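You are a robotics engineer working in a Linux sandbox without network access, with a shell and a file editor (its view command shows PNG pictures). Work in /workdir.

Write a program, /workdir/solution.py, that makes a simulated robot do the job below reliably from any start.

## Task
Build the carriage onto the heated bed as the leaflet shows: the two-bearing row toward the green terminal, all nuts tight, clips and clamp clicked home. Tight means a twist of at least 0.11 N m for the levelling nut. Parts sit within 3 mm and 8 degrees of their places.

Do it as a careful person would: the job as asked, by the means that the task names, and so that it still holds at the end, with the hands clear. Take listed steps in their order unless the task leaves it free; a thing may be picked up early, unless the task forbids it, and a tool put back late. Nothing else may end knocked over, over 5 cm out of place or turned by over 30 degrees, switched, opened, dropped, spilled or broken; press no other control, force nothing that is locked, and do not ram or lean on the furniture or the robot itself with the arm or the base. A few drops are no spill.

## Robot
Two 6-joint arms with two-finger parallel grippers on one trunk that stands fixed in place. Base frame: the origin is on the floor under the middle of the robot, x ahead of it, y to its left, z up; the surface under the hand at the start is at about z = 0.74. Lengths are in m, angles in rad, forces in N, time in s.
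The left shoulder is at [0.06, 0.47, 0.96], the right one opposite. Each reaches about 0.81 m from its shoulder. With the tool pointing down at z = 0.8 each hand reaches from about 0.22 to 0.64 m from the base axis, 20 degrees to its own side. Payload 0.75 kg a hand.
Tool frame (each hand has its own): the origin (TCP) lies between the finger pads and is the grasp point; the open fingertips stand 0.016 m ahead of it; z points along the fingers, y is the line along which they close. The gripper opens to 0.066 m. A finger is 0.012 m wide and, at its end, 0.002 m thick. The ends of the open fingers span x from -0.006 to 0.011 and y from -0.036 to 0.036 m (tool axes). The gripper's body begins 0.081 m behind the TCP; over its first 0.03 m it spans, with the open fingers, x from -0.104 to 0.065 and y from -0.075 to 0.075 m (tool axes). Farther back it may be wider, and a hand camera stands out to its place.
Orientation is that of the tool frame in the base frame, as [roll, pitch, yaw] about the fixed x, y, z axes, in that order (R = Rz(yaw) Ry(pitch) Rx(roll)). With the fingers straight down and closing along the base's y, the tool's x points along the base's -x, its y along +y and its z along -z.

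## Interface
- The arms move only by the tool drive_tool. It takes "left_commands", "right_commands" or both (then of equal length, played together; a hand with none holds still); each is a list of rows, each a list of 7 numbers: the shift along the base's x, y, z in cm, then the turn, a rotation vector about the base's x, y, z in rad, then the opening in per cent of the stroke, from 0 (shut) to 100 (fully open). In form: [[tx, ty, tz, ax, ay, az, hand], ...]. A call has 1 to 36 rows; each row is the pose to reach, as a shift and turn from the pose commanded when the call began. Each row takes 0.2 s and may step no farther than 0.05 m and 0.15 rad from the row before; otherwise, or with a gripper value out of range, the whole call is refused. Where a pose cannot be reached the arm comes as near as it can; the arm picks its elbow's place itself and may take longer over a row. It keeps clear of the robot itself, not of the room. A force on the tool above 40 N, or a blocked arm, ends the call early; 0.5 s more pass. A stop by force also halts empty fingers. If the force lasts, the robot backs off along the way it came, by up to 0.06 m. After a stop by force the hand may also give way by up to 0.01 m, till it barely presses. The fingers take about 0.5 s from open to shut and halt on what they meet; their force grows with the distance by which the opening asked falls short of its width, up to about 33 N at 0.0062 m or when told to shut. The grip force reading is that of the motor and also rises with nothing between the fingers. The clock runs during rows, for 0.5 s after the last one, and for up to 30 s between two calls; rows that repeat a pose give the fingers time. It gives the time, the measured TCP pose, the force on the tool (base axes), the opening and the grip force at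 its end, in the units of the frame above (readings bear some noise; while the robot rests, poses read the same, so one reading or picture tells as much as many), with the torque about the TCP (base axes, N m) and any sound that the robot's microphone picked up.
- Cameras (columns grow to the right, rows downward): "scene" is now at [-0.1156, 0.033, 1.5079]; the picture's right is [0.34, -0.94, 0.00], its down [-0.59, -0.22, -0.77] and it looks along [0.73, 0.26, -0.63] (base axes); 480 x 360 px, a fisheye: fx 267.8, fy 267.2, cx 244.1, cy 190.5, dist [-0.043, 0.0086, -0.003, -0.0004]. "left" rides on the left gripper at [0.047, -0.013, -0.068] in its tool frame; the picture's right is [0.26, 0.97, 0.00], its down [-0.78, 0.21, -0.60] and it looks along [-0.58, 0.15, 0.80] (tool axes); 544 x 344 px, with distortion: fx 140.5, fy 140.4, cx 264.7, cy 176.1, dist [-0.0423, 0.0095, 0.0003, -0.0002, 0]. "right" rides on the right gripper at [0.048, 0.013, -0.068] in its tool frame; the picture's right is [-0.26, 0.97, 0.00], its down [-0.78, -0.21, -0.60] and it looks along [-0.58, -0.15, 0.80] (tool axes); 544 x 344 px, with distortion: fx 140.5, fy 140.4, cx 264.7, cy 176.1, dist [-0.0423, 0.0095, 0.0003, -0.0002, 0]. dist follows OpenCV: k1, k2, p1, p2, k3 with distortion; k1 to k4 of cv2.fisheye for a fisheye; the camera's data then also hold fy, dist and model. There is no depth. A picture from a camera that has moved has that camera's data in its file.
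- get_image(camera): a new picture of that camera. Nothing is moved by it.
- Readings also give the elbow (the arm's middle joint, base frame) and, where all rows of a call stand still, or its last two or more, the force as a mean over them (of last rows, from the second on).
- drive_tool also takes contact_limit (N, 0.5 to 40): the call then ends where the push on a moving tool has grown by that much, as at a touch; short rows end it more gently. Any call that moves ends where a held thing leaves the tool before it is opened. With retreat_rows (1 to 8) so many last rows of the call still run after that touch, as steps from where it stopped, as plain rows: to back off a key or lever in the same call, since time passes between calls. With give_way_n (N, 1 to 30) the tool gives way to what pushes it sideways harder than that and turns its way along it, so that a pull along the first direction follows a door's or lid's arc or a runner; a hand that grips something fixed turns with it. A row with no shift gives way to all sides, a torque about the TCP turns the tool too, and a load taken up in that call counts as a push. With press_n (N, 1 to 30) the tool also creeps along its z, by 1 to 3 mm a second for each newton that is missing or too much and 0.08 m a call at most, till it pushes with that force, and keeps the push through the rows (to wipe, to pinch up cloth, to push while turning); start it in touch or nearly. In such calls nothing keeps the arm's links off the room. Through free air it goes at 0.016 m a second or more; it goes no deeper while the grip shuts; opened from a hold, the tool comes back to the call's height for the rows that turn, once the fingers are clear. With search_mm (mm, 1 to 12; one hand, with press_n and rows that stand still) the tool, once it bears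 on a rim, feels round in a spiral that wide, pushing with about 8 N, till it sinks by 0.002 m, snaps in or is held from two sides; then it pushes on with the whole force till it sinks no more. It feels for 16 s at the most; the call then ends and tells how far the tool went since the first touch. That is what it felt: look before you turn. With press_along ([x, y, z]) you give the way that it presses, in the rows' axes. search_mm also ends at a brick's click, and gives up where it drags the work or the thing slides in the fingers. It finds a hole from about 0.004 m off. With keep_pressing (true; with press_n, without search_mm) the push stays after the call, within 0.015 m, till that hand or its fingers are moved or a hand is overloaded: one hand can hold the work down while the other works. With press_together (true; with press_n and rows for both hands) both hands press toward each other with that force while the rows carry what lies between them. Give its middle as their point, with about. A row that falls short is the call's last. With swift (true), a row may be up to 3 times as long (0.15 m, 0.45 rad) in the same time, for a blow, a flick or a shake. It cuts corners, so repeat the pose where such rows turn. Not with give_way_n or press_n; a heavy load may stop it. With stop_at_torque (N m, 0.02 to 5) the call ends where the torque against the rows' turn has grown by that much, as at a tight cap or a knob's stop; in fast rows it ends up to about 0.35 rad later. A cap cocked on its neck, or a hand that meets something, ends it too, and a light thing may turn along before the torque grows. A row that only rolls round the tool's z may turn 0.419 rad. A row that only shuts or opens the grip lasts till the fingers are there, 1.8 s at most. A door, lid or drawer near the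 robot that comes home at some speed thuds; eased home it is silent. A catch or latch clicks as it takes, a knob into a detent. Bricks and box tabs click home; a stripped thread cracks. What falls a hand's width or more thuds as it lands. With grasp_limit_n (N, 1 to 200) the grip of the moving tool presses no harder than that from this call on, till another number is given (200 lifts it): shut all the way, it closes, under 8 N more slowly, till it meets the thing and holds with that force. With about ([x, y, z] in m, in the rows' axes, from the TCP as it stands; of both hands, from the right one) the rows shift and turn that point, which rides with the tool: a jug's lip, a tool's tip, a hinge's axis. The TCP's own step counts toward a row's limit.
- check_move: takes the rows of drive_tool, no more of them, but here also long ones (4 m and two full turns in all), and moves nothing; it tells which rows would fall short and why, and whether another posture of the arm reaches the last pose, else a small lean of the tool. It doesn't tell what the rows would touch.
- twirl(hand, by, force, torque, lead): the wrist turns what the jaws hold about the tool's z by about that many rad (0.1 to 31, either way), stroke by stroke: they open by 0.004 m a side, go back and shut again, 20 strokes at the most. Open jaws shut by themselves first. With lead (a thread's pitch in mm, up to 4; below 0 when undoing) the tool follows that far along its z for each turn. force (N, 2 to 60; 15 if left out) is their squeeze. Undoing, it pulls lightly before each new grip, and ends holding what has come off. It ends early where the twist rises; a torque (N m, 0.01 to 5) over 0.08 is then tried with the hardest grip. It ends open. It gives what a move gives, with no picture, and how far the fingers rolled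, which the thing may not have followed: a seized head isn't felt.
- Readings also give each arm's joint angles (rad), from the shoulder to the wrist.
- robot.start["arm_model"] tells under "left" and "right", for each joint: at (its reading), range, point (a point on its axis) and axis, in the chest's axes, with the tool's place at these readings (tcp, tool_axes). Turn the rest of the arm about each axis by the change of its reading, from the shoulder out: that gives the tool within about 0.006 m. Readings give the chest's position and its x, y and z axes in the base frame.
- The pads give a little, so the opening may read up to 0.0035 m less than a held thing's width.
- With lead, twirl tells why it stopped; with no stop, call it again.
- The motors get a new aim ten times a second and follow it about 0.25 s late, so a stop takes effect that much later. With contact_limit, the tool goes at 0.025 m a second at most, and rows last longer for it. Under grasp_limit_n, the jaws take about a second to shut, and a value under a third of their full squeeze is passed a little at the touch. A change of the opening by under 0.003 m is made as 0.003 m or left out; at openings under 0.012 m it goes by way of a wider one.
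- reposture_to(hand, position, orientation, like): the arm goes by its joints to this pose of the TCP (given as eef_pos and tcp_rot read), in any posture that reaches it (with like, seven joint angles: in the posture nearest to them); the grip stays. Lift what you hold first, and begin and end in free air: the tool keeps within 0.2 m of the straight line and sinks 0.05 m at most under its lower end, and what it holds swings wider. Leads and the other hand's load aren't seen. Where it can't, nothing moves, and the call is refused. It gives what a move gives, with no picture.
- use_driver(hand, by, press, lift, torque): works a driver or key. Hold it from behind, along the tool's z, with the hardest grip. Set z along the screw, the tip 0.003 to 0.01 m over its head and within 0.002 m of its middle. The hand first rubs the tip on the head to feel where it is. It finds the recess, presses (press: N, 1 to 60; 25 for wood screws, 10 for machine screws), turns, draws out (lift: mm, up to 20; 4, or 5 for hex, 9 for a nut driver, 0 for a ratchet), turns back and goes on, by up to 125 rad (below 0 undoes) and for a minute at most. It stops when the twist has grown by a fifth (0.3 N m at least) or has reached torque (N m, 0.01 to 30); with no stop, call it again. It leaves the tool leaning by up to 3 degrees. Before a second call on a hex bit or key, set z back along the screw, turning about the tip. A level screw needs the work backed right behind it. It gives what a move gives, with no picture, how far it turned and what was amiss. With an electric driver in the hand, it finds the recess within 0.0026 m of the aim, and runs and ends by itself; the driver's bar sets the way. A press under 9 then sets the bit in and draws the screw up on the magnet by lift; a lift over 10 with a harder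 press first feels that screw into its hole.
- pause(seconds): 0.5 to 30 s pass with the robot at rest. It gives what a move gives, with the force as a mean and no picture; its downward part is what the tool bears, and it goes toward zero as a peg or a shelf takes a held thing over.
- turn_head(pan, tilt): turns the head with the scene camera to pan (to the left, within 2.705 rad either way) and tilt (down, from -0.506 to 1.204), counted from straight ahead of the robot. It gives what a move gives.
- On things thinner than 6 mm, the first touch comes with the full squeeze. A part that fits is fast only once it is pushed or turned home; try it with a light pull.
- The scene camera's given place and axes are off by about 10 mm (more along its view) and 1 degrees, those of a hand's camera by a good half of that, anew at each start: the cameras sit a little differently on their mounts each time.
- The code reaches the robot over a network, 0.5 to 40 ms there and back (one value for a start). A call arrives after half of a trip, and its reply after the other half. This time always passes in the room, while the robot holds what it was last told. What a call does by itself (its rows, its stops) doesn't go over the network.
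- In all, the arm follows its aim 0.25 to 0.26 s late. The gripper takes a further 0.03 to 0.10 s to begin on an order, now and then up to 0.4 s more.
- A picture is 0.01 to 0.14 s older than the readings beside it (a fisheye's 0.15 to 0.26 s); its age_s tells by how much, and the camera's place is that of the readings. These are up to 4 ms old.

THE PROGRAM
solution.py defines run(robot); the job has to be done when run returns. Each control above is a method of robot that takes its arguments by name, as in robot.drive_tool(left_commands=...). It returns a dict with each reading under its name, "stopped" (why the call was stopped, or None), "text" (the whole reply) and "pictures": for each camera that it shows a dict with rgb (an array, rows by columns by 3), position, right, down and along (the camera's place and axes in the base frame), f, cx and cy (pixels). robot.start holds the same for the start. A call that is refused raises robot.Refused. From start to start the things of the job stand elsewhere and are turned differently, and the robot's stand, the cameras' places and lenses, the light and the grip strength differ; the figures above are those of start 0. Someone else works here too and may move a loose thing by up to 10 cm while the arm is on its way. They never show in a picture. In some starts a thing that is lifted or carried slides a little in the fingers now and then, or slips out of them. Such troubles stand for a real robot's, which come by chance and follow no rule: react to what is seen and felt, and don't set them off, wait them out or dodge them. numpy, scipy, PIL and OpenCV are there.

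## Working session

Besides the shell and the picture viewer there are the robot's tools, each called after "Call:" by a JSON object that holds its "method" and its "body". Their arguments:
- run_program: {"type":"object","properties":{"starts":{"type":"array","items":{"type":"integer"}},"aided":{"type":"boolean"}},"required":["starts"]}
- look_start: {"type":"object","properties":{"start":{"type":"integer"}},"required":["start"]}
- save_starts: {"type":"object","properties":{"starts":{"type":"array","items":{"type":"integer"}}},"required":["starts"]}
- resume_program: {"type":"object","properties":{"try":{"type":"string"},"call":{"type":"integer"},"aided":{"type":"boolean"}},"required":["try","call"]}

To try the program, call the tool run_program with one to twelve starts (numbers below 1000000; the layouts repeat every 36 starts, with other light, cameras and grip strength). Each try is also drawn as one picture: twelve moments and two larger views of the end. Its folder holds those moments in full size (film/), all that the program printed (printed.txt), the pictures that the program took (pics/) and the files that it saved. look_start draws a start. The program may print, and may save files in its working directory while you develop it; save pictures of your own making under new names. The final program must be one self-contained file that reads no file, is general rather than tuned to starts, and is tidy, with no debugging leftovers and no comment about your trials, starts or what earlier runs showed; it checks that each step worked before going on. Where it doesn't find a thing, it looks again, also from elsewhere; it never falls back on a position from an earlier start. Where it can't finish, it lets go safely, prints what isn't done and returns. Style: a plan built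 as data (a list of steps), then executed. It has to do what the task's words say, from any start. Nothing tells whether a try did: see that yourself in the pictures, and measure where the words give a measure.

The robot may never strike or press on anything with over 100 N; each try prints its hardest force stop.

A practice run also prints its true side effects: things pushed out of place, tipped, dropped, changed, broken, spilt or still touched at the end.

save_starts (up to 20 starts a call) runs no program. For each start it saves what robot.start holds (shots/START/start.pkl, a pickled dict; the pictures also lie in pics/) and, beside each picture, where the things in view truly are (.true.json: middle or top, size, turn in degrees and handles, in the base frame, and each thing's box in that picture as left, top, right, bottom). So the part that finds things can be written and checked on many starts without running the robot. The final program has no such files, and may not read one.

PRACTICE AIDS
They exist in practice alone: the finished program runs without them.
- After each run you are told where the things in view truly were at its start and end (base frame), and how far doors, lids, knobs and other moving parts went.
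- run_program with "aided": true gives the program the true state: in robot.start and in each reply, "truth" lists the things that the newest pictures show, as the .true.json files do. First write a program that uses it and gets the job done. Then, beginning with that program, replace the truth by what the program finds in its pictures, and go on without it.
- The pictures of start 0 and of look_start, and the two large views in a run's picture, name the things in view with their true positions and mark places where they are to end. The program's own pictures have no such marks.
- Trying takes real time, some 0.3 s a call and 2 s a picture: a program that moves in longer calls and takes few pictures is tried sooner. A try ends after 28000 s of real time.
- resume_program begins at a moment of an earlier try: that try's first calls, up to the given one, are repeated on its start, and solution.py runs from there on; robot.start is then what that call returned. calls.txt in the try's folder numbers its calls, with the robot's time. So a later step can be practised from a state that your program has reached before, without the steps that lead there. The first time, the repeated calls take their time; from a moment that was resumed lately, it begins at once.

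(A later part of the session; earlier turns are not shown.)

```bash
cd /workdir && cat src/b_pictures.py
```

```text
# ---------------------------------------------------------------- pictures

MAT_SIZE = np.array([0.38, 0.58])
GRID_STEP, GRID_MARGIN = 0.05, 0.0046
MAT_COLOUR = np.array([78.0, 114.0, 84.0])


def given_pose(picture):
    u, _, v = np.linalg.svd(np.array([picture[k] for k in ("right", "down", "along")], float).T)
    return Pose(picture["position"], u @ v)


class Shot:
    """A picture with its lens and the camera's pose."""

    def __init__(self, picture, pose=None, joints=None):
        self.raw = picture["rgb"].astype(np.float32)
        self.rgb = self.raw
        self.pose = pose or given_pose(picture)
        self.joints = joints
        self.fisheye = picture["model"] == "fisheye"
        self.f = np.array([picture["f"], picture["fy"]], float)
        self.c = np.array([picture["cx"], picture["cy"]], float) - 0.5
        self.dist = np.array(picture["dist"], float)
        self.size = np.array(self.raw.shape[1::-1])

    def project(self, points, pose=None):
        pose = pose or self.pose
        c = (points - pose.p) @ pose.R
        n = np.clip(c[..., :2] / np.maximum(c[..., 2:], 1e-4), -4, 4)
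        k, r2 = self.dist, (n * n).sum(-1, keepdims=True) + 1e-12
        if self.fisheye:
            a = np.arctan(np.sqrt(r2))
            n = n * a * (1 + k[0] * a ** 2 + k[1] * a ** 4 + k[2] * a ** 6 + k[3] * a ** 8) / np.sqrt(r2)
        else:
            p = k[[3, 2]]
            n = n * (1 + k[0] * r2 + k[1] * r2 ** 2 + 2 * (n * p).sum(-1, keepdims=True)) + p * r2
        return n * self.f + self.c

    def rays(self, uv):
        K = np.array([[self.f[0], 0, self.c[0]], [0, self.f[1], self.c[1]], [0, 0, 1]])
        uv = np.asarray(uv, float).reshape(-1, 1, 2)
        if self.fisheye:
            n = cv2.fisheye.undistortPoints(uv, K, self.dist)
        else:
            n = cv2.undistortPointsIter(uv, K, self.dist, None, None, (3, 40, 1e-7))
        return np.c_[n.reshape(-1, 2), np.ones(len(uv))] @ self.pose.R.T

    def on_plane(self, uv, z):
        d = self.rays(uv)
        return self.pose.p + d * (z - self.pose.p[2]) / np.minimum(d[:, 2:], -1e-3)

    def inside(self, uv, margin=2):
        return ((uv > margin) & (uv < self.size - 1 - margin)).all(-1)

    @staticmethod
    def sample(image, uv):
        flat_uv = uv.reshape(-1, 2).astype(np.float32)
        count = len(flat_uv)
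        padded = np.zeros((count // 512 + 1, 512, 2), np.float32)
        padded.reshape(-1, 2)[:count] = flat_uv
        out = cv2.remap(image, padded, None, cv2.INTER_LINEAR, borderMode=cv2.BORDER_REPLICATE)
        return out.reshape((-1,) + image.shape[2:])[:count].reshape(uv.shape[:-1] + image.shape[2:])

    def profiles(self, image, ends, reach, along=8):
        """Mean profiles of an image across short pieces of line, `ends` being (n, 2, 3)."""
        share = (np.arange(along)[:, None] + 0.5) / along
        uv = self.project(ends[:, :1] + share * (ends[:, 1:] - ends[:, :1]))
        way = uv[:, -1] - uv[:, 0]
        normal = way[:, ::-1] * [-1, 1] / (norm(way)[:, None] + 1e-9)
        offsets = np.arange(-reach - 3, reach + 3.01, 0.5)
        spots = uv[:, :, None] + normal[:, None, None] * offsets[:, None]
        return self.sample(image, spots).mean(1), offsets, normal

    def balance(self, mat):
        """Scale the colours so that the mat has its reference colour; False if it is hardly seen."""
        x, y = np.meshgrid(np.arange(0.02, 0.37, 0.006), np.arange(0.02, 0.57, 0.006))
        uv = self.project(mat @ np.c_[x.ravel(), y.ravel(), 0 * x.ravel()])
        uv = uv[self.inside(uv)]
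        colours = self.sample(cv2.GaussianBlur(self.raw, (0, 0), 1.5), uv)
        r, g, b = colours.T
        green = colours[(g > 1.08 * r) & (g > 1.05 * b) & (g > 35) & (g < 2.4 * r) & (b > 0.55 * r)]
        if len(green) < 60:
            return False
        self.rgb = self.raw * (MAT_COLOUR / np.median(green, 0)).astype(np.float32)
        return True

    def mat_mask(self):
        smooth = cv2.GaussianBlur(self.rgb, (0, 0), 1.2) / MAT_COLOUR.astype(np.float32) + 0.02
        r, g, b = smooth.transpose(2, 0, 1)
        return (np.abs(r / g - 1) < 0.16) & (np.abs(b / g - 1) < 0.14) & (g > 0.5) & (g < 1.6)


def peaks(response, offsets):
    """Sub-pixel offset, height and index of each row's peak, and whether it is a true peak."""
    rows = np.arange(len(response))
    j = 6 + np.argmax(response[:, 6:-6], 1)
    a, b, c = response[rows, j - 1], response[rows, j], response[rows, j + 1]
    shift = 0.25 * (a - c) / np.minimum(a - 2 * b + c, -1e-9)
    return offsets[j] + np.clip(shift, -0.25, 0.25), b, j, (b >= a) & (b >= c)


def pieces(a, b, length):
    """The line from a to b cut into pieces of about that length, as (n, 2, 3)."""
    points = np.linspace(a, b, max(1, int(round(norm(np.subtract(b, a)) / length))) + 1)
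    return np.stack([points[:-1], points[1:]], 1)


def outline(corners, length):
    return np.concatenate([pieces(a, b, length) for a, b in zip(corners, np.roll(corners, -1, 0))])


class Marks:
    """Where pieces of a model's lines were found in one picture."""

    def __init__(self, shot, points, world, offset, normal, weight=1.0):
        self.shot, self.points, self.normal = shot, points, normal
        self.weight = np.broadcast_to(weight, offset.shape)
        self.uv = shot.project(world) + offset[:, None] * normal

    def errors(self, pose, camera=None):
        miss = self.shot.project(pose @ self.points, camera) - self.uv
        return (miss * self.normal).sum(1) * self.weight


def solve(errors, x, spread, scale, rounds=6):
    """Robust Gauss-Newton; x has a prior of that spread around zero."""
    x = np.array(x, float)
    for _ in range(rounds):
        r = errors(x)
        J = np.stack([(errors(x + 1e-5 * e) - r) / 1e-5 for e in np.eye(len(x))], 1)
        w = 1 / (1 + (r / scale) ** 2) / scale ** 2
        H = J.T @ (J * w[:, None]) + np.diag(1 / np.square(spread))
        step = np.linalg.solve(H, -J.T @ (r * w) - x / np.square(spread))
        x += step
        if np.abs(step).max() < 1e-5:
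            break
    return x, np.linalg.inv(H)


# ---------------------------------------------------------------- the mat as a gauge for the arms

MAT_BORDER = outline(np.array([[0, 0, 0], [1, 0, 0], [1, 1, 0], [0, 1, 0]]) * [*MAT_SIZE, 0], 0.02)
MAT_GRID = np.concatenate(
    [pieces((x, 0.0171, 0), (x, 0.5671, 0), 0.025) for x in GRID_MARGIN + GRID_STEP * np.arange(1, 8)]
    + [pieces((0.0171, y, 0), (0.3671, y, 0), 0.025) for y in GRID_MARGIN + GRID_STEP * np.arange(1, 12)])


def in_view(shot, pose, ends, farthest, shortest=5):
    world = pose @ ends
    uv = shot.project(world)
    keep = (shot.inside(uv, 4).all(1) & (norm(world.mean(1) - shot.pose.p) < farthest)
            & (norm(uv[:, 1] - uv[:, 0]) > shortest))
    return ends[keep], world[keep]


def border_marks(shot, mat, reach):
    """The mat's edge against the wooden table."""
    ends, world = in_view(shot, mat, MAT_BORDER, 0.45, 3)
    colours, offsets, normal = shot.profiles(shot.rgb, world, reach)
    inward = shot.project(world.mean(1) * 0.99 + 0.01 * (mat @ [*MAT_SIZE / 2, 0])) - shot.project(world.mean(1))
    flip = (inward * normal).sum(1) > 0
    colours[flip], normal[flip] = colours[flip, ::-1], -normal[flip]
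    r, g, b = np.moveaxis(colours + 1, 2, 0)
    is_mat = (g > 1.2 * r) & (g > 1.15 * b) & (g > 50)
    is_wood = (r > 1.05 * g) & (r < 1.6 * g) & (g > 1.25 * b) & (r > 120)
    response = gaussian_filter1d(r, 1.5, order=1) * np.roll(is_mat, 6, 1) * np.roll(is_wood, -5, 1)
    offset, height, _, found = peaks(response, offsets)
    k = found & (height > 4)
    return Marks(shot, ends[k].mean(1), world[k].mean(1), offset[k], normal[k], 0.4)


def grid_marks(shot, mat, reach):
    """The faint lines printed on the mat."""
    if not hasattr(shot, "ridges"):
        clear = cv2.erode(shot.mat_mask().astype(np.uint8), np.ones((5, 5))).astype(np.float32)
        level = np.log(shot.rgb.sum(2) + 10)
        around = cv2.GaussianBlur(level * clear, (0, 0), 3.5) / (cv2.GaussianBlur(clear, (0, 0), 3.5) + 1e-6)
        shot.ridges = np.dstack([(level - around) * clear, clear])
    ends, world = in_view(shot, mat, MAT_GRID, 0.26, 8)
    both, offsets, normal = shot.profiles(shot.ridges, world, reach, 24)
    offset, height, j, found = peaks(gaussian_filter1d(both[..., 0], 1.8), offsets)
    clear = np.take_along_axis(both[..., 1], j[:, None] + np.arange(-4, 5), 1).min(1) > 0.75
    k = found & clear & (height > 0.005)
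    return Marks(shot, ends[k].mean(1), world[k].mean(1), offset[k], normal[k], np.minimum(height[k] / 0.02, 1))


def find_mat(shot):
    """The mat's pose from a scene picture, to a centimetre or two, or None."""
    step = 0.004
    x, y = np.meshgrid(np.arange(0.1, 0.9, step), np.arange(-0.6, 0.6, step), indexing="ij")
    r, g, b = np.moveaxis(shot.sample(shot.raw, shot.project(np.dstack([x, y, 0 * x + TABLE]))), 2, 0)
    green = ((g > 1.12 * r) & (g > 1.08 * b) & (g > 35)).astype(np.float32)
    best = (0.2, None)
    size = np.round(MAT_SIZE / step).astype(int)
    for yaw in np.radians(np.arange(-12, 13, 2)):
        turn = cv2.getRotationMatrix2D((green.shape[1] / 2, green.shape[0] / 2), -np.degrees(yaw), 1)
        turned = cv2.warpAffine(green, turn, green.shape[::-1])
        fill = cv2.matchTemplate(turned, np.ones(size, np.float32), cv2.TM_CCORR) / size.prod()
        if fill.max() > best[0]:
            rows, cols = np.nonzero(fill > 0.997 * fill.max())
            col, row = cv2.invertAffineTransform(turn) @ [cols.mean(), rows.mean(), 1]
            best = (fill.max(), flat(0.1 + (row - 0.5) * step, -0.6 + (col - 0.5) * step, yaw))
    return best[1]


class Calibration:
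    """An arm's joint offsets, its sag, its stand's lean and its camera's seat on the hand."""

    SPREAD = np.r_[0.02, 0.01, 0.01, 0.05, 0.05, 0.05, [0.008] * 3, 0.005, 0.005, 0.012,
                   0.005, 0.005, [0.002] * 3, 0.003, 0.003]

    def __init__(self, side, picture, tool):
        self.side, self.nominal = side, tool.inv() @ given_pose(picture)
        self.set(np.zeros(len(self.SPREAD)))

    def set(self, x):
        self.x = x
        self.mount = Pose(self.nominal.p + self.nominal.R @ x[9:12], self.nominal.R @ rot_of(x[6:9]))
        self.stand = Pose().turned([x[12], x[13], 0], SHOULDER[self.side]).shifted(x[14:17])

    def offsets(self, q):
        load = np.sin([q[1] + 0.2, q[1] + q[2]])
        return self.x[:6] + [0, self.x[17] * load[0], self.x[18] * load[1], 0, 0, 0]

    def tool(self, joints):
        return self.stand @ forward(self.side, joints + self.offsets(joints))

    def camera(self, joints):
        return self.tool(joints) @ self.mount

    def joints_for(self, pose):
        q = inverse(self.side, self.stand.inv() @ pose)
        return None if q is None else q - self.offsets(q)


def calibrate(rigs, shots, rough_mat, reaches=(45, 25, 12, 6, 5, 3, 2, 2)):
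    """Fit the arms' calibrations and the mat's pose to the mat's lines; gives the mat and the share that fits."""
    spread = np.concatenate([rig.SPREAD for rig in rigs] + [[0.03, 0.03, 0.05]])

    def unpack(x):
        for rig, part in zip(rigs, np.split(x[:-3], len(rigs))):
            rig.set(part)
        return flat(*(rough_mat.p[:2] + x[-3:-1]), rough_mat.yaw + x[-1])

    def errors(x):
        mat = unpack(x)
        return np.concatenate([m.errors(mat, rig.camera(m.shot.joints)) for rig, m in marks])

    x = np.concatenate([rig.x for rig in rigs] + [np.zeros(3)])
    for reach in reaches:
        mat, marks = unpack(x), []
        for rig in rigs:
            for shot in shots[rig.side]:
                shot.pose = rig.camera(shot.joints)
                if reach > 10:
                    shot.balance(mat)
                marks.append((rig, border_marks(shot, mat, reach)))
                if reach < 6:
                    marks.append((rig, grid_marks(shot, mat, reach)))
        x, covariance = solve(errors, x, spread, max(0.25, reach / 10), 4)
    good = np.abs(errors(x)) < 0.5
    return unpack(x), good.mean() if good.sum() > 200 else 0.0, covariance
```

```bash
cd /workdir && cat src/d_arm.py dev/harness.py dev/e7.py dev/m.py tl.py
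```

```text
# ---------------------------------------------------------------- moving an arm

STROKE = 0.066
PLAY = np.array([5.0, 13.5, 6.0, 2.0, 3.0, 5.5]) * 1e-3      # half of each joint's dead band
NUDGES = np.stack(np.meshgrid(*[np.linspace(-1, 1, 15)] * 3), -1).reshape(-1, 3)


class Trouble(Exception):
    """A step did not work out."""


def jacobian(side, q):
    here = forward(side, q)
    steps = [forward(side, q + 1e-6 * e) for e in np.eye(6)]
    return np.array([np.r_[s.p - here.p, (s.R @ here.R.T)[[2, 0, 1], [1, 2, 0]]] for s in steps]).T / 1e-6


def sag(q):
    """How far its own weight pulls each joint off its aim."""
    fore = rot_y(q[1] + q[2])
    wrist = fore @ rot_z(q[3])
    hand = wrist @ rot_y(q[4]) @ rot_z(q[5])
    along, across = np.cross(UP, hand[:, 2]), np.cross(UP, hand[:, 0])
    return 1e-3 * np.array([0, 27.1 * np.sin(q[1] + 0.196) + 4.0 * fore[0, 2], 7.9 * fore[0, 2] + 1.5 * along[1],
                            (6.4 * along + 2.1 * across) @ fore[:, 2], (4.4 * along + 1.5 * across) @ wrist[:, 1],
                            -16.5 * across @ hand[:, 2]])


class Arm:
    """One arm, steered in true poses through its calibration and the sag and play of its joints."""

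    def __init__(self, robot, side):
        self.robot, self.side = robot, side
        self.rig = Calibration(side, robot.start["pictures"][side], read_pose(robot.start, side))
        self.opening, self.play = STROKE, np.zeros(6)
        self.take(robot.start)
        self.aim = inverse(side, Pose(forward(side, self.joints - sag(self.joints)).p, DOWN))

    def take(self, reply):
        self.reply = reply
        q = inverse(self.side, read_pose(reply, self.side))
        if q is None:
            mirror = -1 if self.side == "left" else 1
            q = np.array(reply[self.side + "_joint angles"])[[0, 1, 3, 4, 5, 6]] * [mirror, 1, 1, mirror, 1, mirror]
        self.joints = q
        self.width = reply[self.side + "_width"]

    @property
    def pose(self):
        return self.rig.tool(self.joints)

    def slack(self, pose):
        """How far the joints stay from their limits at this pose; negative if it is out of reach."""
        q = self.rig.joints_for(pose)
        if q is None:
            return -1.0
        return min((q - JOINT_LOW).min(), (JOINT_HIGH - q).min(), q[4] - 0.25)

    def drive(self, aims, **options):
        """Send the joint aims as rows of one call."""
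        start, before = forward(self.side, self.aim), self.joints
        rows = []
        for q in aims:
            pose = forward(self.side, q)
            rows.append([*(100 * (pose.p - start.p)), *vector_of(pose.R @ start.R.T).round(7),
                         100 * min(1.0, self.opening / STROKE)])
        self.take(self.robot.drive_tool(**{self.side + "_commands": rows}, **options))
        play, last = self.play, self.aim
        for q in aims:
            play, last = np.clip(play + q - last, -PLAY, PLAY), q
        moved = self.joints - before
        small = np.abs(np.array(aims) - self.aim).max(0) < 2 * PLAY + 0.015
        self.play = np.where(small, np.clip(self.play + last - self.aim - moved, -PLAY, PLAY), play)
        self.aim = last.copy()
        return self.reply["stopped"]

    def route(self, start, goal, step):
        """Joint values along a straight line, rolling the hand the way its joint allows."""
        first = self.rig.joints_for(start)
        if first is None or self.rig.joints_for(goal) is None:
            raise Trouble("a pose is out of reach")
        axis = np.cross(start.R[:, 2], goal.R[:, 2])
        swing = axis / (norm(axis) + 1e-12) * np.arctan2(norm(axis), start.R[:, 2] @ goal.R[:, 2])
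        short = Pose(R=(rot_of(swing) @ start.R).T @ goal.R).yaw
        for roll in (short, short - np.sign(short) * 2 * np.pi):
            count = int(max(1, np.ceil(norm(goal.p - start.p) / step), np.ceil(np.hypot(norm(swing), roll) / 0.11)))
            path = [first] + [self.rig.joints_for(Pose(start.p + s * (goal.p - start.p),
                                                       rot_of(s * swing) @ start.R @ rot_z(s * roll)))
                              for s in np.arange(1, count + 1) / count]
            if all(q is not None for q in path) and np.abs(np.diff(path, axis=0)).max() < 1.5:
                return path[1:]
        first, last = self.joints, self.rig.joints_for(goal)
        count = int(np.ceil(np.abs(last - first).sum() / 0.11 + norm(goal.p - start.p) / step))
        return list(np.linspace(first, last, count + 1)[1:])

    def follow(self, path, rest=0, **options):
        """Run along joint values, taking up each joint's play where it turns back."""
        play, here, aims = self.play, self.joints, []
        for q in path:
            play, here = np.clip(play + 6 * (q - here), -PLAY, PLAY), q
            aims.append(q - sag(q) + play)
        aims += aims[-1:] * rest
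        for i in range(0, len(aims), 36):
            if self.drive(aims[i:i + 36], **options):
                return self.reply["stopped"]
        return None

    def move(self, *goals, step=0.03, rest=0):
        """Through free air along straight lines."""
        path, start = [], self.pose
        for goal in goals:
            path, start = path + self.route(start, goal, step), goal
        stopped = self.follow(path, rest)
        if stopped:
            raise Trouble(f"the {self.side} arm was stopped: {stopped}")

    def miss(self, goal):
        pose = self.pose
        return goal.p - pose.p, vector_of(goal.R @ pose.R.T)

    def shifted_aim(self, shift):
        q = inverse(self.side, forward(self.side, self.aim).shifted(shift))
        if q is None:
            raise Trouble("a pose is out of reach")
        return q

    def nudge(self, shift, upright=0.5):
        """A small shift of the tool, with the command chosen for what the joints' play will make of it."""
        J = jacobian(self.side, self.joints)
        rates, best = np.linalg.inv(J)[:, :3], np.array(shift)
        for span in (0.007, 0.001):
            tried = best + span * NUDGES
            cost = 0.004 * norm(tried - shift) ** 2
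            for size in (0.65, 1.0):
                slip = self.play + tried @ rates.T
                band = np.maximum(size * PLAY, self.play * np.sign(slip))
                moved = slip - np.clip(slip, -band, band)
                cost = cost + norm((moved @ J[:3].T - shift) * [1, 1, upright]) ** 2
            best = tried[np.argmin(cost)]
        self.drive([self.shifted_aim(best)])

    def settle(self, goal, within=0.0006, tries=6, height=0.0015):
        """Correct until the tool stands at the goal; gives the sideways miss."""
        for _ in range(tries):
            shift = goal.p - self.pose.p
            if norm(shift[:2]) < within and abs(shift[2]) < height:
                break
            self.nudge(shift, within / height)
        return norm((goal.p - self.pose.p)[:2])

    def grip(self, opening, force=None):
        self.opening = opening
        self.drive([self.aim], **({} if force is None else {"grasp_limit_n": force}))
        return self.width

    def look(self):
        picture = self.robot.get_image(camera=self.side)["pictures"][self.side]
        return Shot(picture, self.rig.camera(self.joints), self.joints)
# ---- development harness
import pickle, time, os
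np.set_printoptions(precision=4, suppress=True, linewidth=170)
class Rec:
    def __init__(s, robot, n0=0):
        s.r=robot; s.start=robot.start; s.Refused=robot.Refused; s.log=[]; s.n=n0; s.truth=robot.start.get('truth'); s.t0=time.time(); s.npic=0
    def __getattr__(s, name):
        if name.startswith('__'): raise AttributeError(name)
        def call(**kw):
            t=time.time(); r=getattr(s.r,name)(**kw); s.n+=1
            if r.get('truth'): s.truth=r['truth']
            s.log.append((s.n,name,kw,r,time.time()-t)); return r
        return call
    def save(s):
        pickle.dump((s.start,s.log),open('rec.pkl','wb'))
        for n in set(l[1] for l in s.log):
            t=[l[4] for l in s.log if l[1]==n]; say('time',n,len(t),round(sum(t),1))
        print('real',round(time.time()-s.t0))
def say(*a):
    with open('say.txt','a') as f: print(*a,file=f)
def show(arm,goal,tag=''):
    d,r=arm.miss(goal); say(f'[{arm.robot.n}] {tag} {arm.side[0]} at',(arm.pose.p*1000).round(1),'miss',(d*1000).round(1),np.degrees(r).round(1),'lag',((arm.aim-arm.joints)*1000).round(0),'F',arm.reply[arm.side+'_ft_force'],'w',arm.width,arm.reply['stopped'] or '',arm.reply.get('sound',''))
import base64
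def restore(robot):
    n,st,extra=pickle.loads(base64.b64decode(CK)); robot.n=n; arms={}
    for s,d in st.items():
        a=Arm.__new__(Arm); a.__dict__.update({k:v for k,v in d.items() if k not in('x','nom')}); a.robot=robot
        a.rig=Calibration.__new__(Calibration); a.rig.side=s; a.rig.nominal=Pose(*d['nom']); a.rig.set(d['x']); a.take(robot.start); arms[s]=a
    return arms,extra
def checkpoint(robot,arms,name,**extra):
    st={s:{k:v for k,v in a.__dict__.items() if k not in('robot','rig','reply')}|{'x':a.rig.x,'nom':(a.rig.nominal.p,a.rig.nominal.R)} for s,a in arms.items()}
    pickle.dump((robot.n,st,extra),open(f'ck_{name}.pkl','wb'));print('checkpoint',name,robot.n)
def true(robot,name):
    return [(t['centre'],t['yaw'],t['tilt']) for t in robot.truth if name in t['name']]
PARK={'left':tool_pose((0.30,0.45,0.95),0),'right':tool_pose((0.30,-0.45,0.95),0)}
VIEWS=[(0.38,0.2,0.86,0,0,0),(0.38,0.2,0.86,-1.5,0,0),(0.38,0.05,0.86,0,0,0),(0.38,0.05,0.86,1.3,0,0),(0.40,0.15,0.86,1.5,0.5,-1.5),(0.40,0.15,0.86,1.5,0.4,1.5),(0.5,0.0,0.86,0.6,0.55,-0.8),(0.5,0.0,0.86,-0.8,0.55,-0.8),(0.56,0.05,0.86,-2,0.6,-0.7),(0.45,0.2,0.86,-3.0,0.0,0),(0.40,0.2,0.86,0,-0.4,0)]
def setup(robot):
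    arms={s:Arm(robot,s) for s in ('left','right')}
    for a in arms.values(): a.move(PARK[a.side])
    robot.turn_head(pan=0.0,tilt=0.9)
    m0=find_mat(Shot(robot.get_image(camera='scene')['pictures']['scene']))
    shots={}
    for a,sg in [(arms['right'],-1),(arms['left'],1)]:
        shots[a.side]=[]
        for x,y,z,yaw,t,az in VIEWS+[(0.55,0.3,0.87,0,0.3,0),(0.36,0.3,0.87,0.8,0,0)]:
            g=tool_pose((x,sg*y,z),sg*yaw,t,sg*az);a.move(g,rest=1);show(a,g,'view');shots[a.side].append(a.look())
        a.move(PARK[a.side])
    mat,share,cov=calibrate([a.rig for a in arms.values()],shots,m0)
    say('mat',m0.p,mat.p,mat.yaw,share)
    return arms,mat,shots
def run(robot):
    robot=Rec(robot)
    try:
        arms,mat,shots=setup(robot);checkpoint(robot,arms,'cal',mat=(*mat.p[:2],mat.yaw))
        L=arms['left'];R=arms['right']
        R.move(tool_pose((0.36,-0.08,0.93),1.57,0.9))
        for yaw,w in ((0,0.066),(-1.57,0.066),(-1.57,0.02)):
            L.move(tool_pose((0.36,0.10,0.88),yaw));L.grip(w);R.look();say('L',L.pose.p,L.pose.R.tolist())
        R.move(PARK['right'])
        for p,yaw,t in [((0.42,0.15,0.83),0.3,0),((0.5,0.3,0.83),-1,0),((0.5,0.05,0.83),-0.7,0.5),((0.47,0.07,0.83),0,0),((0.4,0.03,0.83),1.57,-0.7)]:
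            g=tool_pose(p,yaw,t);L.move(g.raised(0.03),g);show(L,g,'move')
            g=g.shifted([0.001,-0.002,0])
            for k in range(4):
                if norm(L.miss(g)[0][:2])<0.0005: break
                L.nudge(L.miss(g)[0],0.3);show(L,g,' fix')
            for k in range(4):
                g=g.raised(-0.004);L.nudge(L.miss(g)[0]);show(L,g,' down')
            L.move(g.raised(0.05))
    finally: robot.save()
import sys,pickle,os
exec(open('/workdir/src/a_geometry.py').read()+open('/workdir/src/b_pictures.py').read())
np.set_printoptions(precision=4,suppress=True,linewidth=160)
def shots005():
    f='/tmp/s005.pkl'
    if not os.path.exists(f):
        import t_cal
        d,P,rigs,shots,mat,share,cov,m0=t_cal.load('005_start0',0)
        out={s:[(e[5],sh.pose.p,sh.pose.R,sh.joints) for e,sh in zip([e for e in P if e[1]==s],shots[s])] for s in shots}
        pickle.dump((out,(mat.p,mat.R)),open(f,'wb'))
    out,m=pickle.load(open(f,'rb'));mat=Pose(*m)
    S={s:[Shot(p,Pose(a,b),q) for p,a,b,q in out[s]] for s in out}
    for s in S:
        for sh in S[s]: sh.balance(mat)
    return S,mat
def ortho(shot,frame,x0,x1,y0,y1,res,z=0,grid=10,gain=1.0,gamma=1.0):
    """mm; picture right = frame x, up = frame y"""
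    xs=np.arange(x0,x1,res);ys=np.arange(y1,y0,-res)
    X,Y=np.meshgrid(xs,ys);P=frame@(np.dstack([X,Y,0*X+z])/1000)
    uv=shot.project(P).astype(np.float32)
    im=cv2.remap(shot.rgb,uv[...,0],uv[...,1],cv2.INTER_CUBIC)
    im=(np.clip(im*gain/255,0,1)**gamma*255).astype(np.uint8).copy()
    if grid:
        for g in np.arange(np.ceil(x0/grid)*grid,x1,grid):
            c=int(round((g-x0)/res)); cv2.line(im,(c,0),(c,6),(255,255,0)); cv2.putText(im,'%d'%g,(c-8,17),0,0.33,(255,255,0))
            for h in np.arange(np.ceil(y0/grid)*grid,y1,grid): im[min(int(round((y1-h)/res)),len(im)-1),min(c,im.shape[1]-1)]=(255,0,255)
        for h in np.arange(np.ceil(y0/grid)*grid,y1,grid):
            r=int(round((y1-h)/res)); cv2.line(im,(0,r),(6,r),(255,255,0)); cv2.putText(im,'%d'%h,(8,r+4),0,0.33,(255,255,0))
    return im
def tile(ims,cols,out='/tmp/m.png'):
    h=max(i.shape[0] for i in ims);w=max(i.shape[1] for i in ims)
    ims=[cv2.copyMakeBorder(np.clip(i,0,255).astype(np.uint8),0,h-i.shape[0]+2,0,w-i.shape[1]+2,0) for i in ims]
    while len(ims)%cols: ims.append(np.zeros_like(ims[0]))
    cv2.imwrite(out,np.vstack([np.hstack(ims[i:i+cols]) for i in range(0,len(ims),cols)])[...,::-1])
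def virtual(shot,target,half,px=400,gain=1.0,gamma=1.0,lines=(),up=UP):
    """perspective view from the shot's camera centred on target; half = half width at the target, m"""
    d=np.array(target)-shot.pose.p;r=norm(d);z=d/r;x=np.cross(z,up);x/=norm(x);y=np.cross(z,x)
    a=np.linspace(-half,half,px);X,Y=np.meshgrid(a,a)
    P=np.array(target)+X[...,None]*x+Y[...,None]*y
    uv=shot.project(P).astype(np.float32)
    im=cv2.remap(shot.rgb,uv[...,0],uv[...,1],cv2.INTER_CUBIC)
    im=(np.clip(im*gain/255,0,1)**gamma*255).astype(np.uint8).copy()
    for L,col in lines:
        c=(np.asarray(L)-shot.pose.p)@np.stack([x,y,z],1);n=(c[...,:2]/c[...,2:]*r+half)/(2*half)*(px-1)
        for e in n: cv2.polylines(im,[np.round(e*16).astype(np.int32)],False,col,1,cv2.LINE_AA,4)
    return im
def box_edges(lo,hi):
    import itertools
    c=np.array(list(itertools.product(*zip(lo,hi))),float)
    return np.array([(a,b) for a,b in itertools.combinations(c,2) if (a!=b).sum()==1])
def from_run(run,ck):
    """calibrated shots of a recorded run: {call: Shot}"""
    n,st,extra=pickle.load(open(ck if '/' in ck else f'/workdir/runs/{run}/{ck}','rb'))
    rigs={}
    for s,d in st.items():
        r=Calibration.__new__(Calibration);r.side=s;r.nominal=Pose(*d['nom']);r.set(d['x']);rigs[s]=r
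    start,log=pickle.load(open(f'/workdir/runs/{run}/rec.pkl','rb'))
    last=start;S={};mat=flat(*extra['mat']) if 'mat' in extra else None
    for n,name,kw,r,t in log:
        if 'left_eef_pos' in r: last=r
        if name=='get_image' and kw['camera']!='scene':
            s=kw['camera'];q=inverse(s,read_pose(last,s));sh=Shot(r['pictures'][s],rigs[s].camera(q),q);sh.side=s;sh.tool=rigs[s].tool(q);sh.truth=r.get('truth');sh.width=last[s+'_width']
            if mat: sh.balance(mat)
            S[n]=sh
    return S,rigs,mat,log
import json,sys,glob
def things(s):
    out={}
    for c in ['scene','left','right']:
        for t in json.load(open(f'shots/{s}/pics/000_{c}.true.json'))['things']:
            out[(t['name'],tuple(t['centre']))]=t
    return sorted(out.values(),key=lambda t:t['name'])
if __name__=='__main__':
    for s in sys.argv[1:]:
        print('start',s)
        for t in things(s):
            print('  ',{k:v for k,v in t.items() if k!='box'})
```

```bash
cd /workdir && python3 tl.py 0 7 && cat dev/t_m.py dev/t_c.py dev/t_s.py dev/lay2.py && python3 dev/lay2.py; ls runs/014_start7 runs/014_start7/film
```

```text
start 0
   {'name': 'bearing clip', 'centre': [0.359, 0.166, 0.747], 'size': [0.014, 0.029, 0.024], 'yaw': 5.0, 'tilt': 90, 'foot_top_z': [0.74, 0.754]}
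   {'name': 'bearing clip', 'centre': [0.495, -0.269, 0.747], 'size': [0.014, 0.029, 0.024], 'yaw': -59.0, 'tilt': 90, 'foot_top_z': [0.74, 0.754]}
   {'name': 'bearing clip', 'centre': [0.555, -0.25, 0.747], 'size': [0.014, 0.029, 0.024], 'yaw': -18.0, 'tilt': 90, 'foot_top_z': [0.74, 0.754]}
   {'name': 'carriage plate', 'centre': [0.498, 0.256, 0.762], 'size': [0.166, 0.166, 0.016], 'yaw': -101.0, 'tilt': 0, 'foot_top_z': [0.754, 0.77]}
   {'name': 'heated bed', 'centre': [0.537, -0.011, 0.76], 'size': [0.18, 0.18, 0.04], 'yaw': -91.0, 'tilt': 0, 'foot_top_z': [0.74, 0.78]}
   {'name': 'levelling nut', 'centre': [0.31, -0.091, 0.748], 'size': [0.039, 0.039, 0.017], 'yaw': -40.0, 'tilt': 0, 'foot_top_z': [0.74, 0.757]}
   {'name': 'levelling nut', 'centre': [0.318, -0.247, 0.748], 'size': [0.039, 0.039, 0.017], 'yaw': 1.0, 'tilt': 0, 'foot_top_z': [0.74, 0.757]}
   {'name': 'levelling nut', 'centre': [0.595, -0.193, 0.748], 'size': [0.039, 0.039, 0.017], 'yaw': 178.0, 'tilt': 0, 'foot_top_z': [0.74, 0.757]}
   {'name': 'levelling nut', 'centre': [0.654, -0.222, 0.748], 'size': [0.039, 0.039, 0.017], 'yaw': -15.0, 'tilt': 0, 'foot_top_z': [0.74, 0.757]}
   {'name': 'linear bearing', 'centre': [0.404, -0.196, 0.752], 'size': [0.015, 0.015, 0.045], 'yaw': -158.0, 'tilt': 90, 'foot_top_z': [0.745, 0.76]}
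   {'name': 'linear bearing', 'centre': [0.441, -0.181, 0.752], 'size': [0.015, 0.015, 0.045], 'yaw': -158.0, 'tilt': 90, 'foot_top_z': [0.745, 0.76]}
   {'name': 'linear bearing', 'centre': [0.478, -0.165, 0.752], 'size': [0.015, 0.015, 0.045], 'yaw': -158.0, 'tilt': 90, 'foot_top_z': [0.745, 0.76]}
   {'name': 'silicone spacer', 'centre': [0.322, 0.106, 0.749], 'size': [0.015, 0.015, 0.018], 'yaw': -26.0, 'tilt': 0, 'foot_top_z': [0.74, 0.758]}
   {'name': 'silicone spacer', 'centre': [0.396, 0.081, 0.749], 'size': [0.015, 0.015, 0.018], 'yaw': -180.0, 'tilt': 0, 'foot_top_z': [0.74, 0.758]}
   {'name': 'silicone spacer', 'centre': [0.394, -0.044, 0.749], 'size': [0.015, 0.015, 0.018], 'yaw': 157.0, 'tilt': 0, 'foot_top_z': [0.74, 0.758]}
   {'name': 'silicone spacer', 'centre': [0.362, 0.29, 0.749], 'size': [0.015, 0.015, 0.018], 'yaw': 53.0, 'tilt': 0, 'foot_top_z': [0.74, 0.758]}
start 7
   {'name': 'bearing clip', 'centre': [0.406, 0.269, 0.747], 'size': [0.014, 0.029, 0.024], 'yaw': -79.0, 'tilt': 90, 'foot_top_z': [0.74, 0.754]}
   {'name': 'bearing clip', 'centre': [0.378, -0.103, 0.747], 'size': [0.014, 0.029, 0.024], 'yaw': -34.0, 'tilt': 90, 'foot_top_z': [0.74, 0.754]}
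   {'name': 'bearing clip', 'centre': [0.323, -0.066, 0.747], 'size': [0.014, 0.029, 0.024], 'yaw': -104.0, 'tilt': 90, 'foot_top_z': [0.74, 0.754]}
   {'name': 'carriage plate', 'centre': [0.561, 0.244, 0.762], 'size': [0.166, 0.166, 0.016], 'yaw': -98.0, 'tilt': 0, 'foot_top_z': [0.754, 0.77]}
   {'name': 'heated bed', 'centre': [0.495, 0.035, 0.76], 'size': [0.18, 0.18, 0.04], 'yaw': -94.0, 'tilt': 0, 'foot_top_z': [0.74, 0.78]}
   {'name': 'levelling nut', 'centre': [0.34, 0.013, 0.748], 'size': [0.039, 0.039, 0.017], 'yaw': -51.0, 'tilt': 0, 'foot_top_z': [0.74, 0.757]}
   {'name': 'levelling nut', 'centre': [0.725, -0.262, 0.748], 'size': [0.039, 0.039, 0.017], 'yaw': -75.0, 'tilt': 0, 'foot_top_z': [0.74, 0.757]}
   {'name': 'levelling nut', 'centre': [0.624, -0.155, 0.748], 'size': [0.039, 0.039, 0.017], 'yaw': -1.0, 'tilt': 0, 'foot_top_z': [0.74, 0.757]}
   {'name': 'levelling nut', 'centre': [0.53, -0.191, 0.748], 'size': [0.039, 0.039, 0.017], 'yaw': -147.0, 'tilt': 0, 'foot_top_z': [0.74, 0.757]}
   {'name': 'linear bearing', 'centre': [0.386, -0.221, 0.752], 'size': [0.015, 0.015, 0.045], 'yaw': 174.0, 'tilt': 90, 'foot_top_z': [0.745, 0.76]}
   {'name': 'linear bearing', 'centre': [0.426, -0.225, 0.752], 'size': [0.015, 0.015, 0.045], 'yaw': 174.0, 'tilt': 90, 'foot_top_z': [0.745, 0.76]}
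   {'name': 'linear bearing', 'centre': [0.466, -0.229, 0.752], 'size': [0.015, 0.015, 0.045], 'yaw': 174.0, 'tilt': 90, 'foot_top_z': [0.745, 0.76]}
   {'name': 'silicone spacer', 'centre': [0.388, 0.313, 0.749], 'size': [0.015, 0.015, 0.018], 'yaw': -128.0, 'tilt': 0, 'foot_top_z': [0.74, 0.758]}
   {'name': 'silicone spacer', 'centre': [0.318, 0.138, 0.749], 'size': [0.015, 0.015, 0.018], 'yaw': 21.0, 'tilt': 0, 'foot_top_z': [0.74, 0.758]}
   {'name': 'silicone spacer', 'centre': [0.301, 0.31, 0.749], 'size': [0.015, 0.015, 0.018], 'yaw': 38.0, 'tilt': 0, 'foot_top_z': [0.74, 0.758]}
   {'name': 'silicone spacer', 'centre': [0.341, 0.082, 0.749], 'size': [0.015, 0.015, 0.018], 'yaw': -81.0, 'tilt': 0, 'foot_top_z': [0.74, 0.758]}
from m import *
def mosaic(shots,z,step=0.002):
    x,y=np.meshgrid(np.arange(0.80,0.2,-step),np.arange(0.5,-0.5,-step),indexing='ij');P=np.dstack([x,y,0*x+z]);C=[]
    for s in shots:
        uv=s.project(P);c=s.sample(s.rgb,uv);d=norm(P-s.pose.p);loc=s.tool.inv()@P-s.tool.inv()@s.pose.p
        ok=s.inside(uv)&(d<0.27)&(loc[...,2]>-1.1*loc[...,0]-0.0)&(((P-s.pose.p)@s.pose.R)[...,2]>0.3*d)
        c[~ok]=np.nan;C.append(c)
    return np.nan_to_num(np.nanmedian(C,0))
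import warnings;warnings.simplefilter('ignore')
ims=[]
for st in (0,1,7,10,13,20):
    S,rigs,mat,log=from_run(f'014_start{st}','ck_cal.pkl')
    ims.append(mosaic([s for n,s in S.items() if n<58],0.748))
tile(ims,3)
from m import *
sys.path.insert(0,'/workdir');os.chdir('/workdir')
from tl import things
for st in (0,1,7,10,13,20):
    S,rigs,mat,log=from_run(f'014_start{st}','ck_cal.pkl')
    T=things(st)
    for side in('left','right'):
        sh=[s for n,s in S.items() if s.side==side and n<58]
        G=np.array([s.rgb.mean((0,1))/s.raw.mean((0,1)) for s in sh]);out=f'{st} {side[0]} gain {np.median(G,0).round(2)} g-range {G[:,1].min():.2f}-{G[:,1].max():.2f} ratio sd {np.std(G[:,0]/G[:,1]):.3f}'
        for name,test in (('spacer',lambda r,g,b:r>1.7*g),('nut',lambda r,g,b:r>1.7*g),('clip',lambda r,g,b:r<0.4*g)):
            C=[]
            for t in T:
                if name in t['name']:
                    for s in sh:
                        if norm(s.pose.p-t['centre'])<0.25:
                            uv=s.project(np.array(t['centre'])+np.random.uniform(-1,1,(200,3))*[0.012,0.012,0.005]);c=s.sample(s.rgb,uv[s.inside(uv)]);C+=list(c[test(*c.T)&(c.max(1)>40)])
            if len(C)>20: out+=f' {name} {np.median(C,0).round(0)}'
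        print(out)
from m import *
exec(open('/workdir/src/d_arm.py').read())
def series(run,side='left'):
    start,log=pickle.load(open(f'/workdir/runs/{run}/rec.pkl','rb'))
    q=inverse(side,read_pose(start,side));cmd=Pose(forward(side,q-sag(q)).p,DOWN);out=[]
    for n,name,kw,r,t in log:
        if name=='drive_tool' and side+'_commands' in kw:
            row=np.array(kw[side+'_commands'][-1]);cmd=Pose(cmd.p+row[:3]/100,rot_of(row[3:6])@cmd.R)
            a=inverse(side,cmd);q=inverse(side,read_pose(r,side))
            out.append((n,len(kw[side+'_commands']),a,q,a+sag(q)-q))
    return out
if __name__=='__main__':
    o=series('014_start0')
    for (n0,k0,a0,q0,p0),(n,k,a,q,p) in zip(o,o[1:]):
        if 69<n<108: print(n,k,'daim',((a-a0)*1000).round(0)[[0,1,2,4]],'moved',((q-q0)*1000).round(0)[[0,1,2,4]],'play',(p*1000).round(0))
    D=[]
    for s in (0,1,7,10,13,20):
        o=series(f'014_start{s}')
        D+=[(p0,a-a0,q-q0) for (n0,k0,a0,q0,p0),(n,k,a,q,p) in zip(o,o[1:]) if k==1 and n>69]
    D=np.array(D)*1000
    ims=[]
    for j in (0,1,2,4):
        im=np.full((400,400,3),255,np.uint8);sc=6
        for g in range(-30,31,10): cv2.line(im,(200+g*sc,0),(200+g*sc,400),(220,220,220));cv2.line(im,(0,200+g*sc),(400,200+g*sc),(220,220,220))
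        for p,d,m in D[:,:,j]: cv2.circle(im,(int(200+(p+d)*sc),int(200-m*sc)),2,(255,0,0) if d>0 else (0,0,255),-1)
        ims.append(im)
    tile(ims,4)
import sys;sys.path.insert(0,'/workdir')
import os;os.chdir('/workdir')
from tl import things
import numpy as np,cv2
col={'heated bed':(60,60,60),'carriage plate':(190,190,190),'silicone spacer':(0,120,255),'levelling nut':(0,0,220),'linear bearing':(255,255,255),'bearing clip':(180,180,0),'belt clamp':(0,230,230)}
K=330
def px(x,y): return (int((0.43-y)*K),int((0.78-x)*K))
ims=[];cnt=[]
for s in range(36):
    im=np.full((int(0.56*K),int(0.86*K),3),(70,110,70),np.uint8);n=0
    T=things(s)
    for t in T:
        if t['name'] not in col: continue
        x,y,_=t['centre'];a=np.radians(t['yaw']);sx,sy=t['size'][:2]
        if t['name']=='linear bearing': sx,sy=0.015,0.045
        if t['name']=='bearing clip': sx,sy=0.027,0.027
        if t['name']=='belt clamp': sx,sy=0.025,0.025
        R=np.array([[np.cos(a),-np.sin(a)],[np.sin(a),np.cos(a)]])
        c=np.array([[1,1],[1,-1],[-1,-1],[-1,1]])*[sx/2,sy/2]@R.T+[x,y]
        if t['name'] in('levelling nut','silicone spacer'): cv2.circle(im,px(x,y),int(sx/2*K+.5),col[t['name']],-1)
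        else: cv2.fillPoly(im,[np.array([px(*p) for p in c])],col[t['name']])
        if t['name']=='heated bed': cv2.circle(im,px(*(R@[0,0.075]+[x,y])),4,(0,255,0),-1)
    cv2.rectangle(im,px(0.49,0.09),px(0.31,-0.09),(255,0,255),1)
    for sg in(1,-1): cv2.circle(im,px(0.06,sg*0.47),int(0.58*K),(0,0,0),1)
    cv2.putText(im,'%d (%d)'%(s,sum(t['name'] in col for t in T)),(3,13),0,0.45,(255,255,255));ims.append(cv2.copyMakeBorder(im,1,1,1,1,0))
cv2.imwrite('/tmp/m.png',np.vstack([np.hstack(ims[i:i+6]) for i in range(0,36,6)]))
runs/014_start7:
calls.txt
ck_cal.pkl
film
film.png
pics
printed.txt
rec.pkl
say.txt
solution.py

runs/014_start7/film:
00_0s.png
01_7s.png
02_20s.png
03_34s.png
04_49s.png
05_62s.png
06_85s.png
07_99s.png
08_113s.png
09_128s.png
10_145s.png
11_161s.png
```

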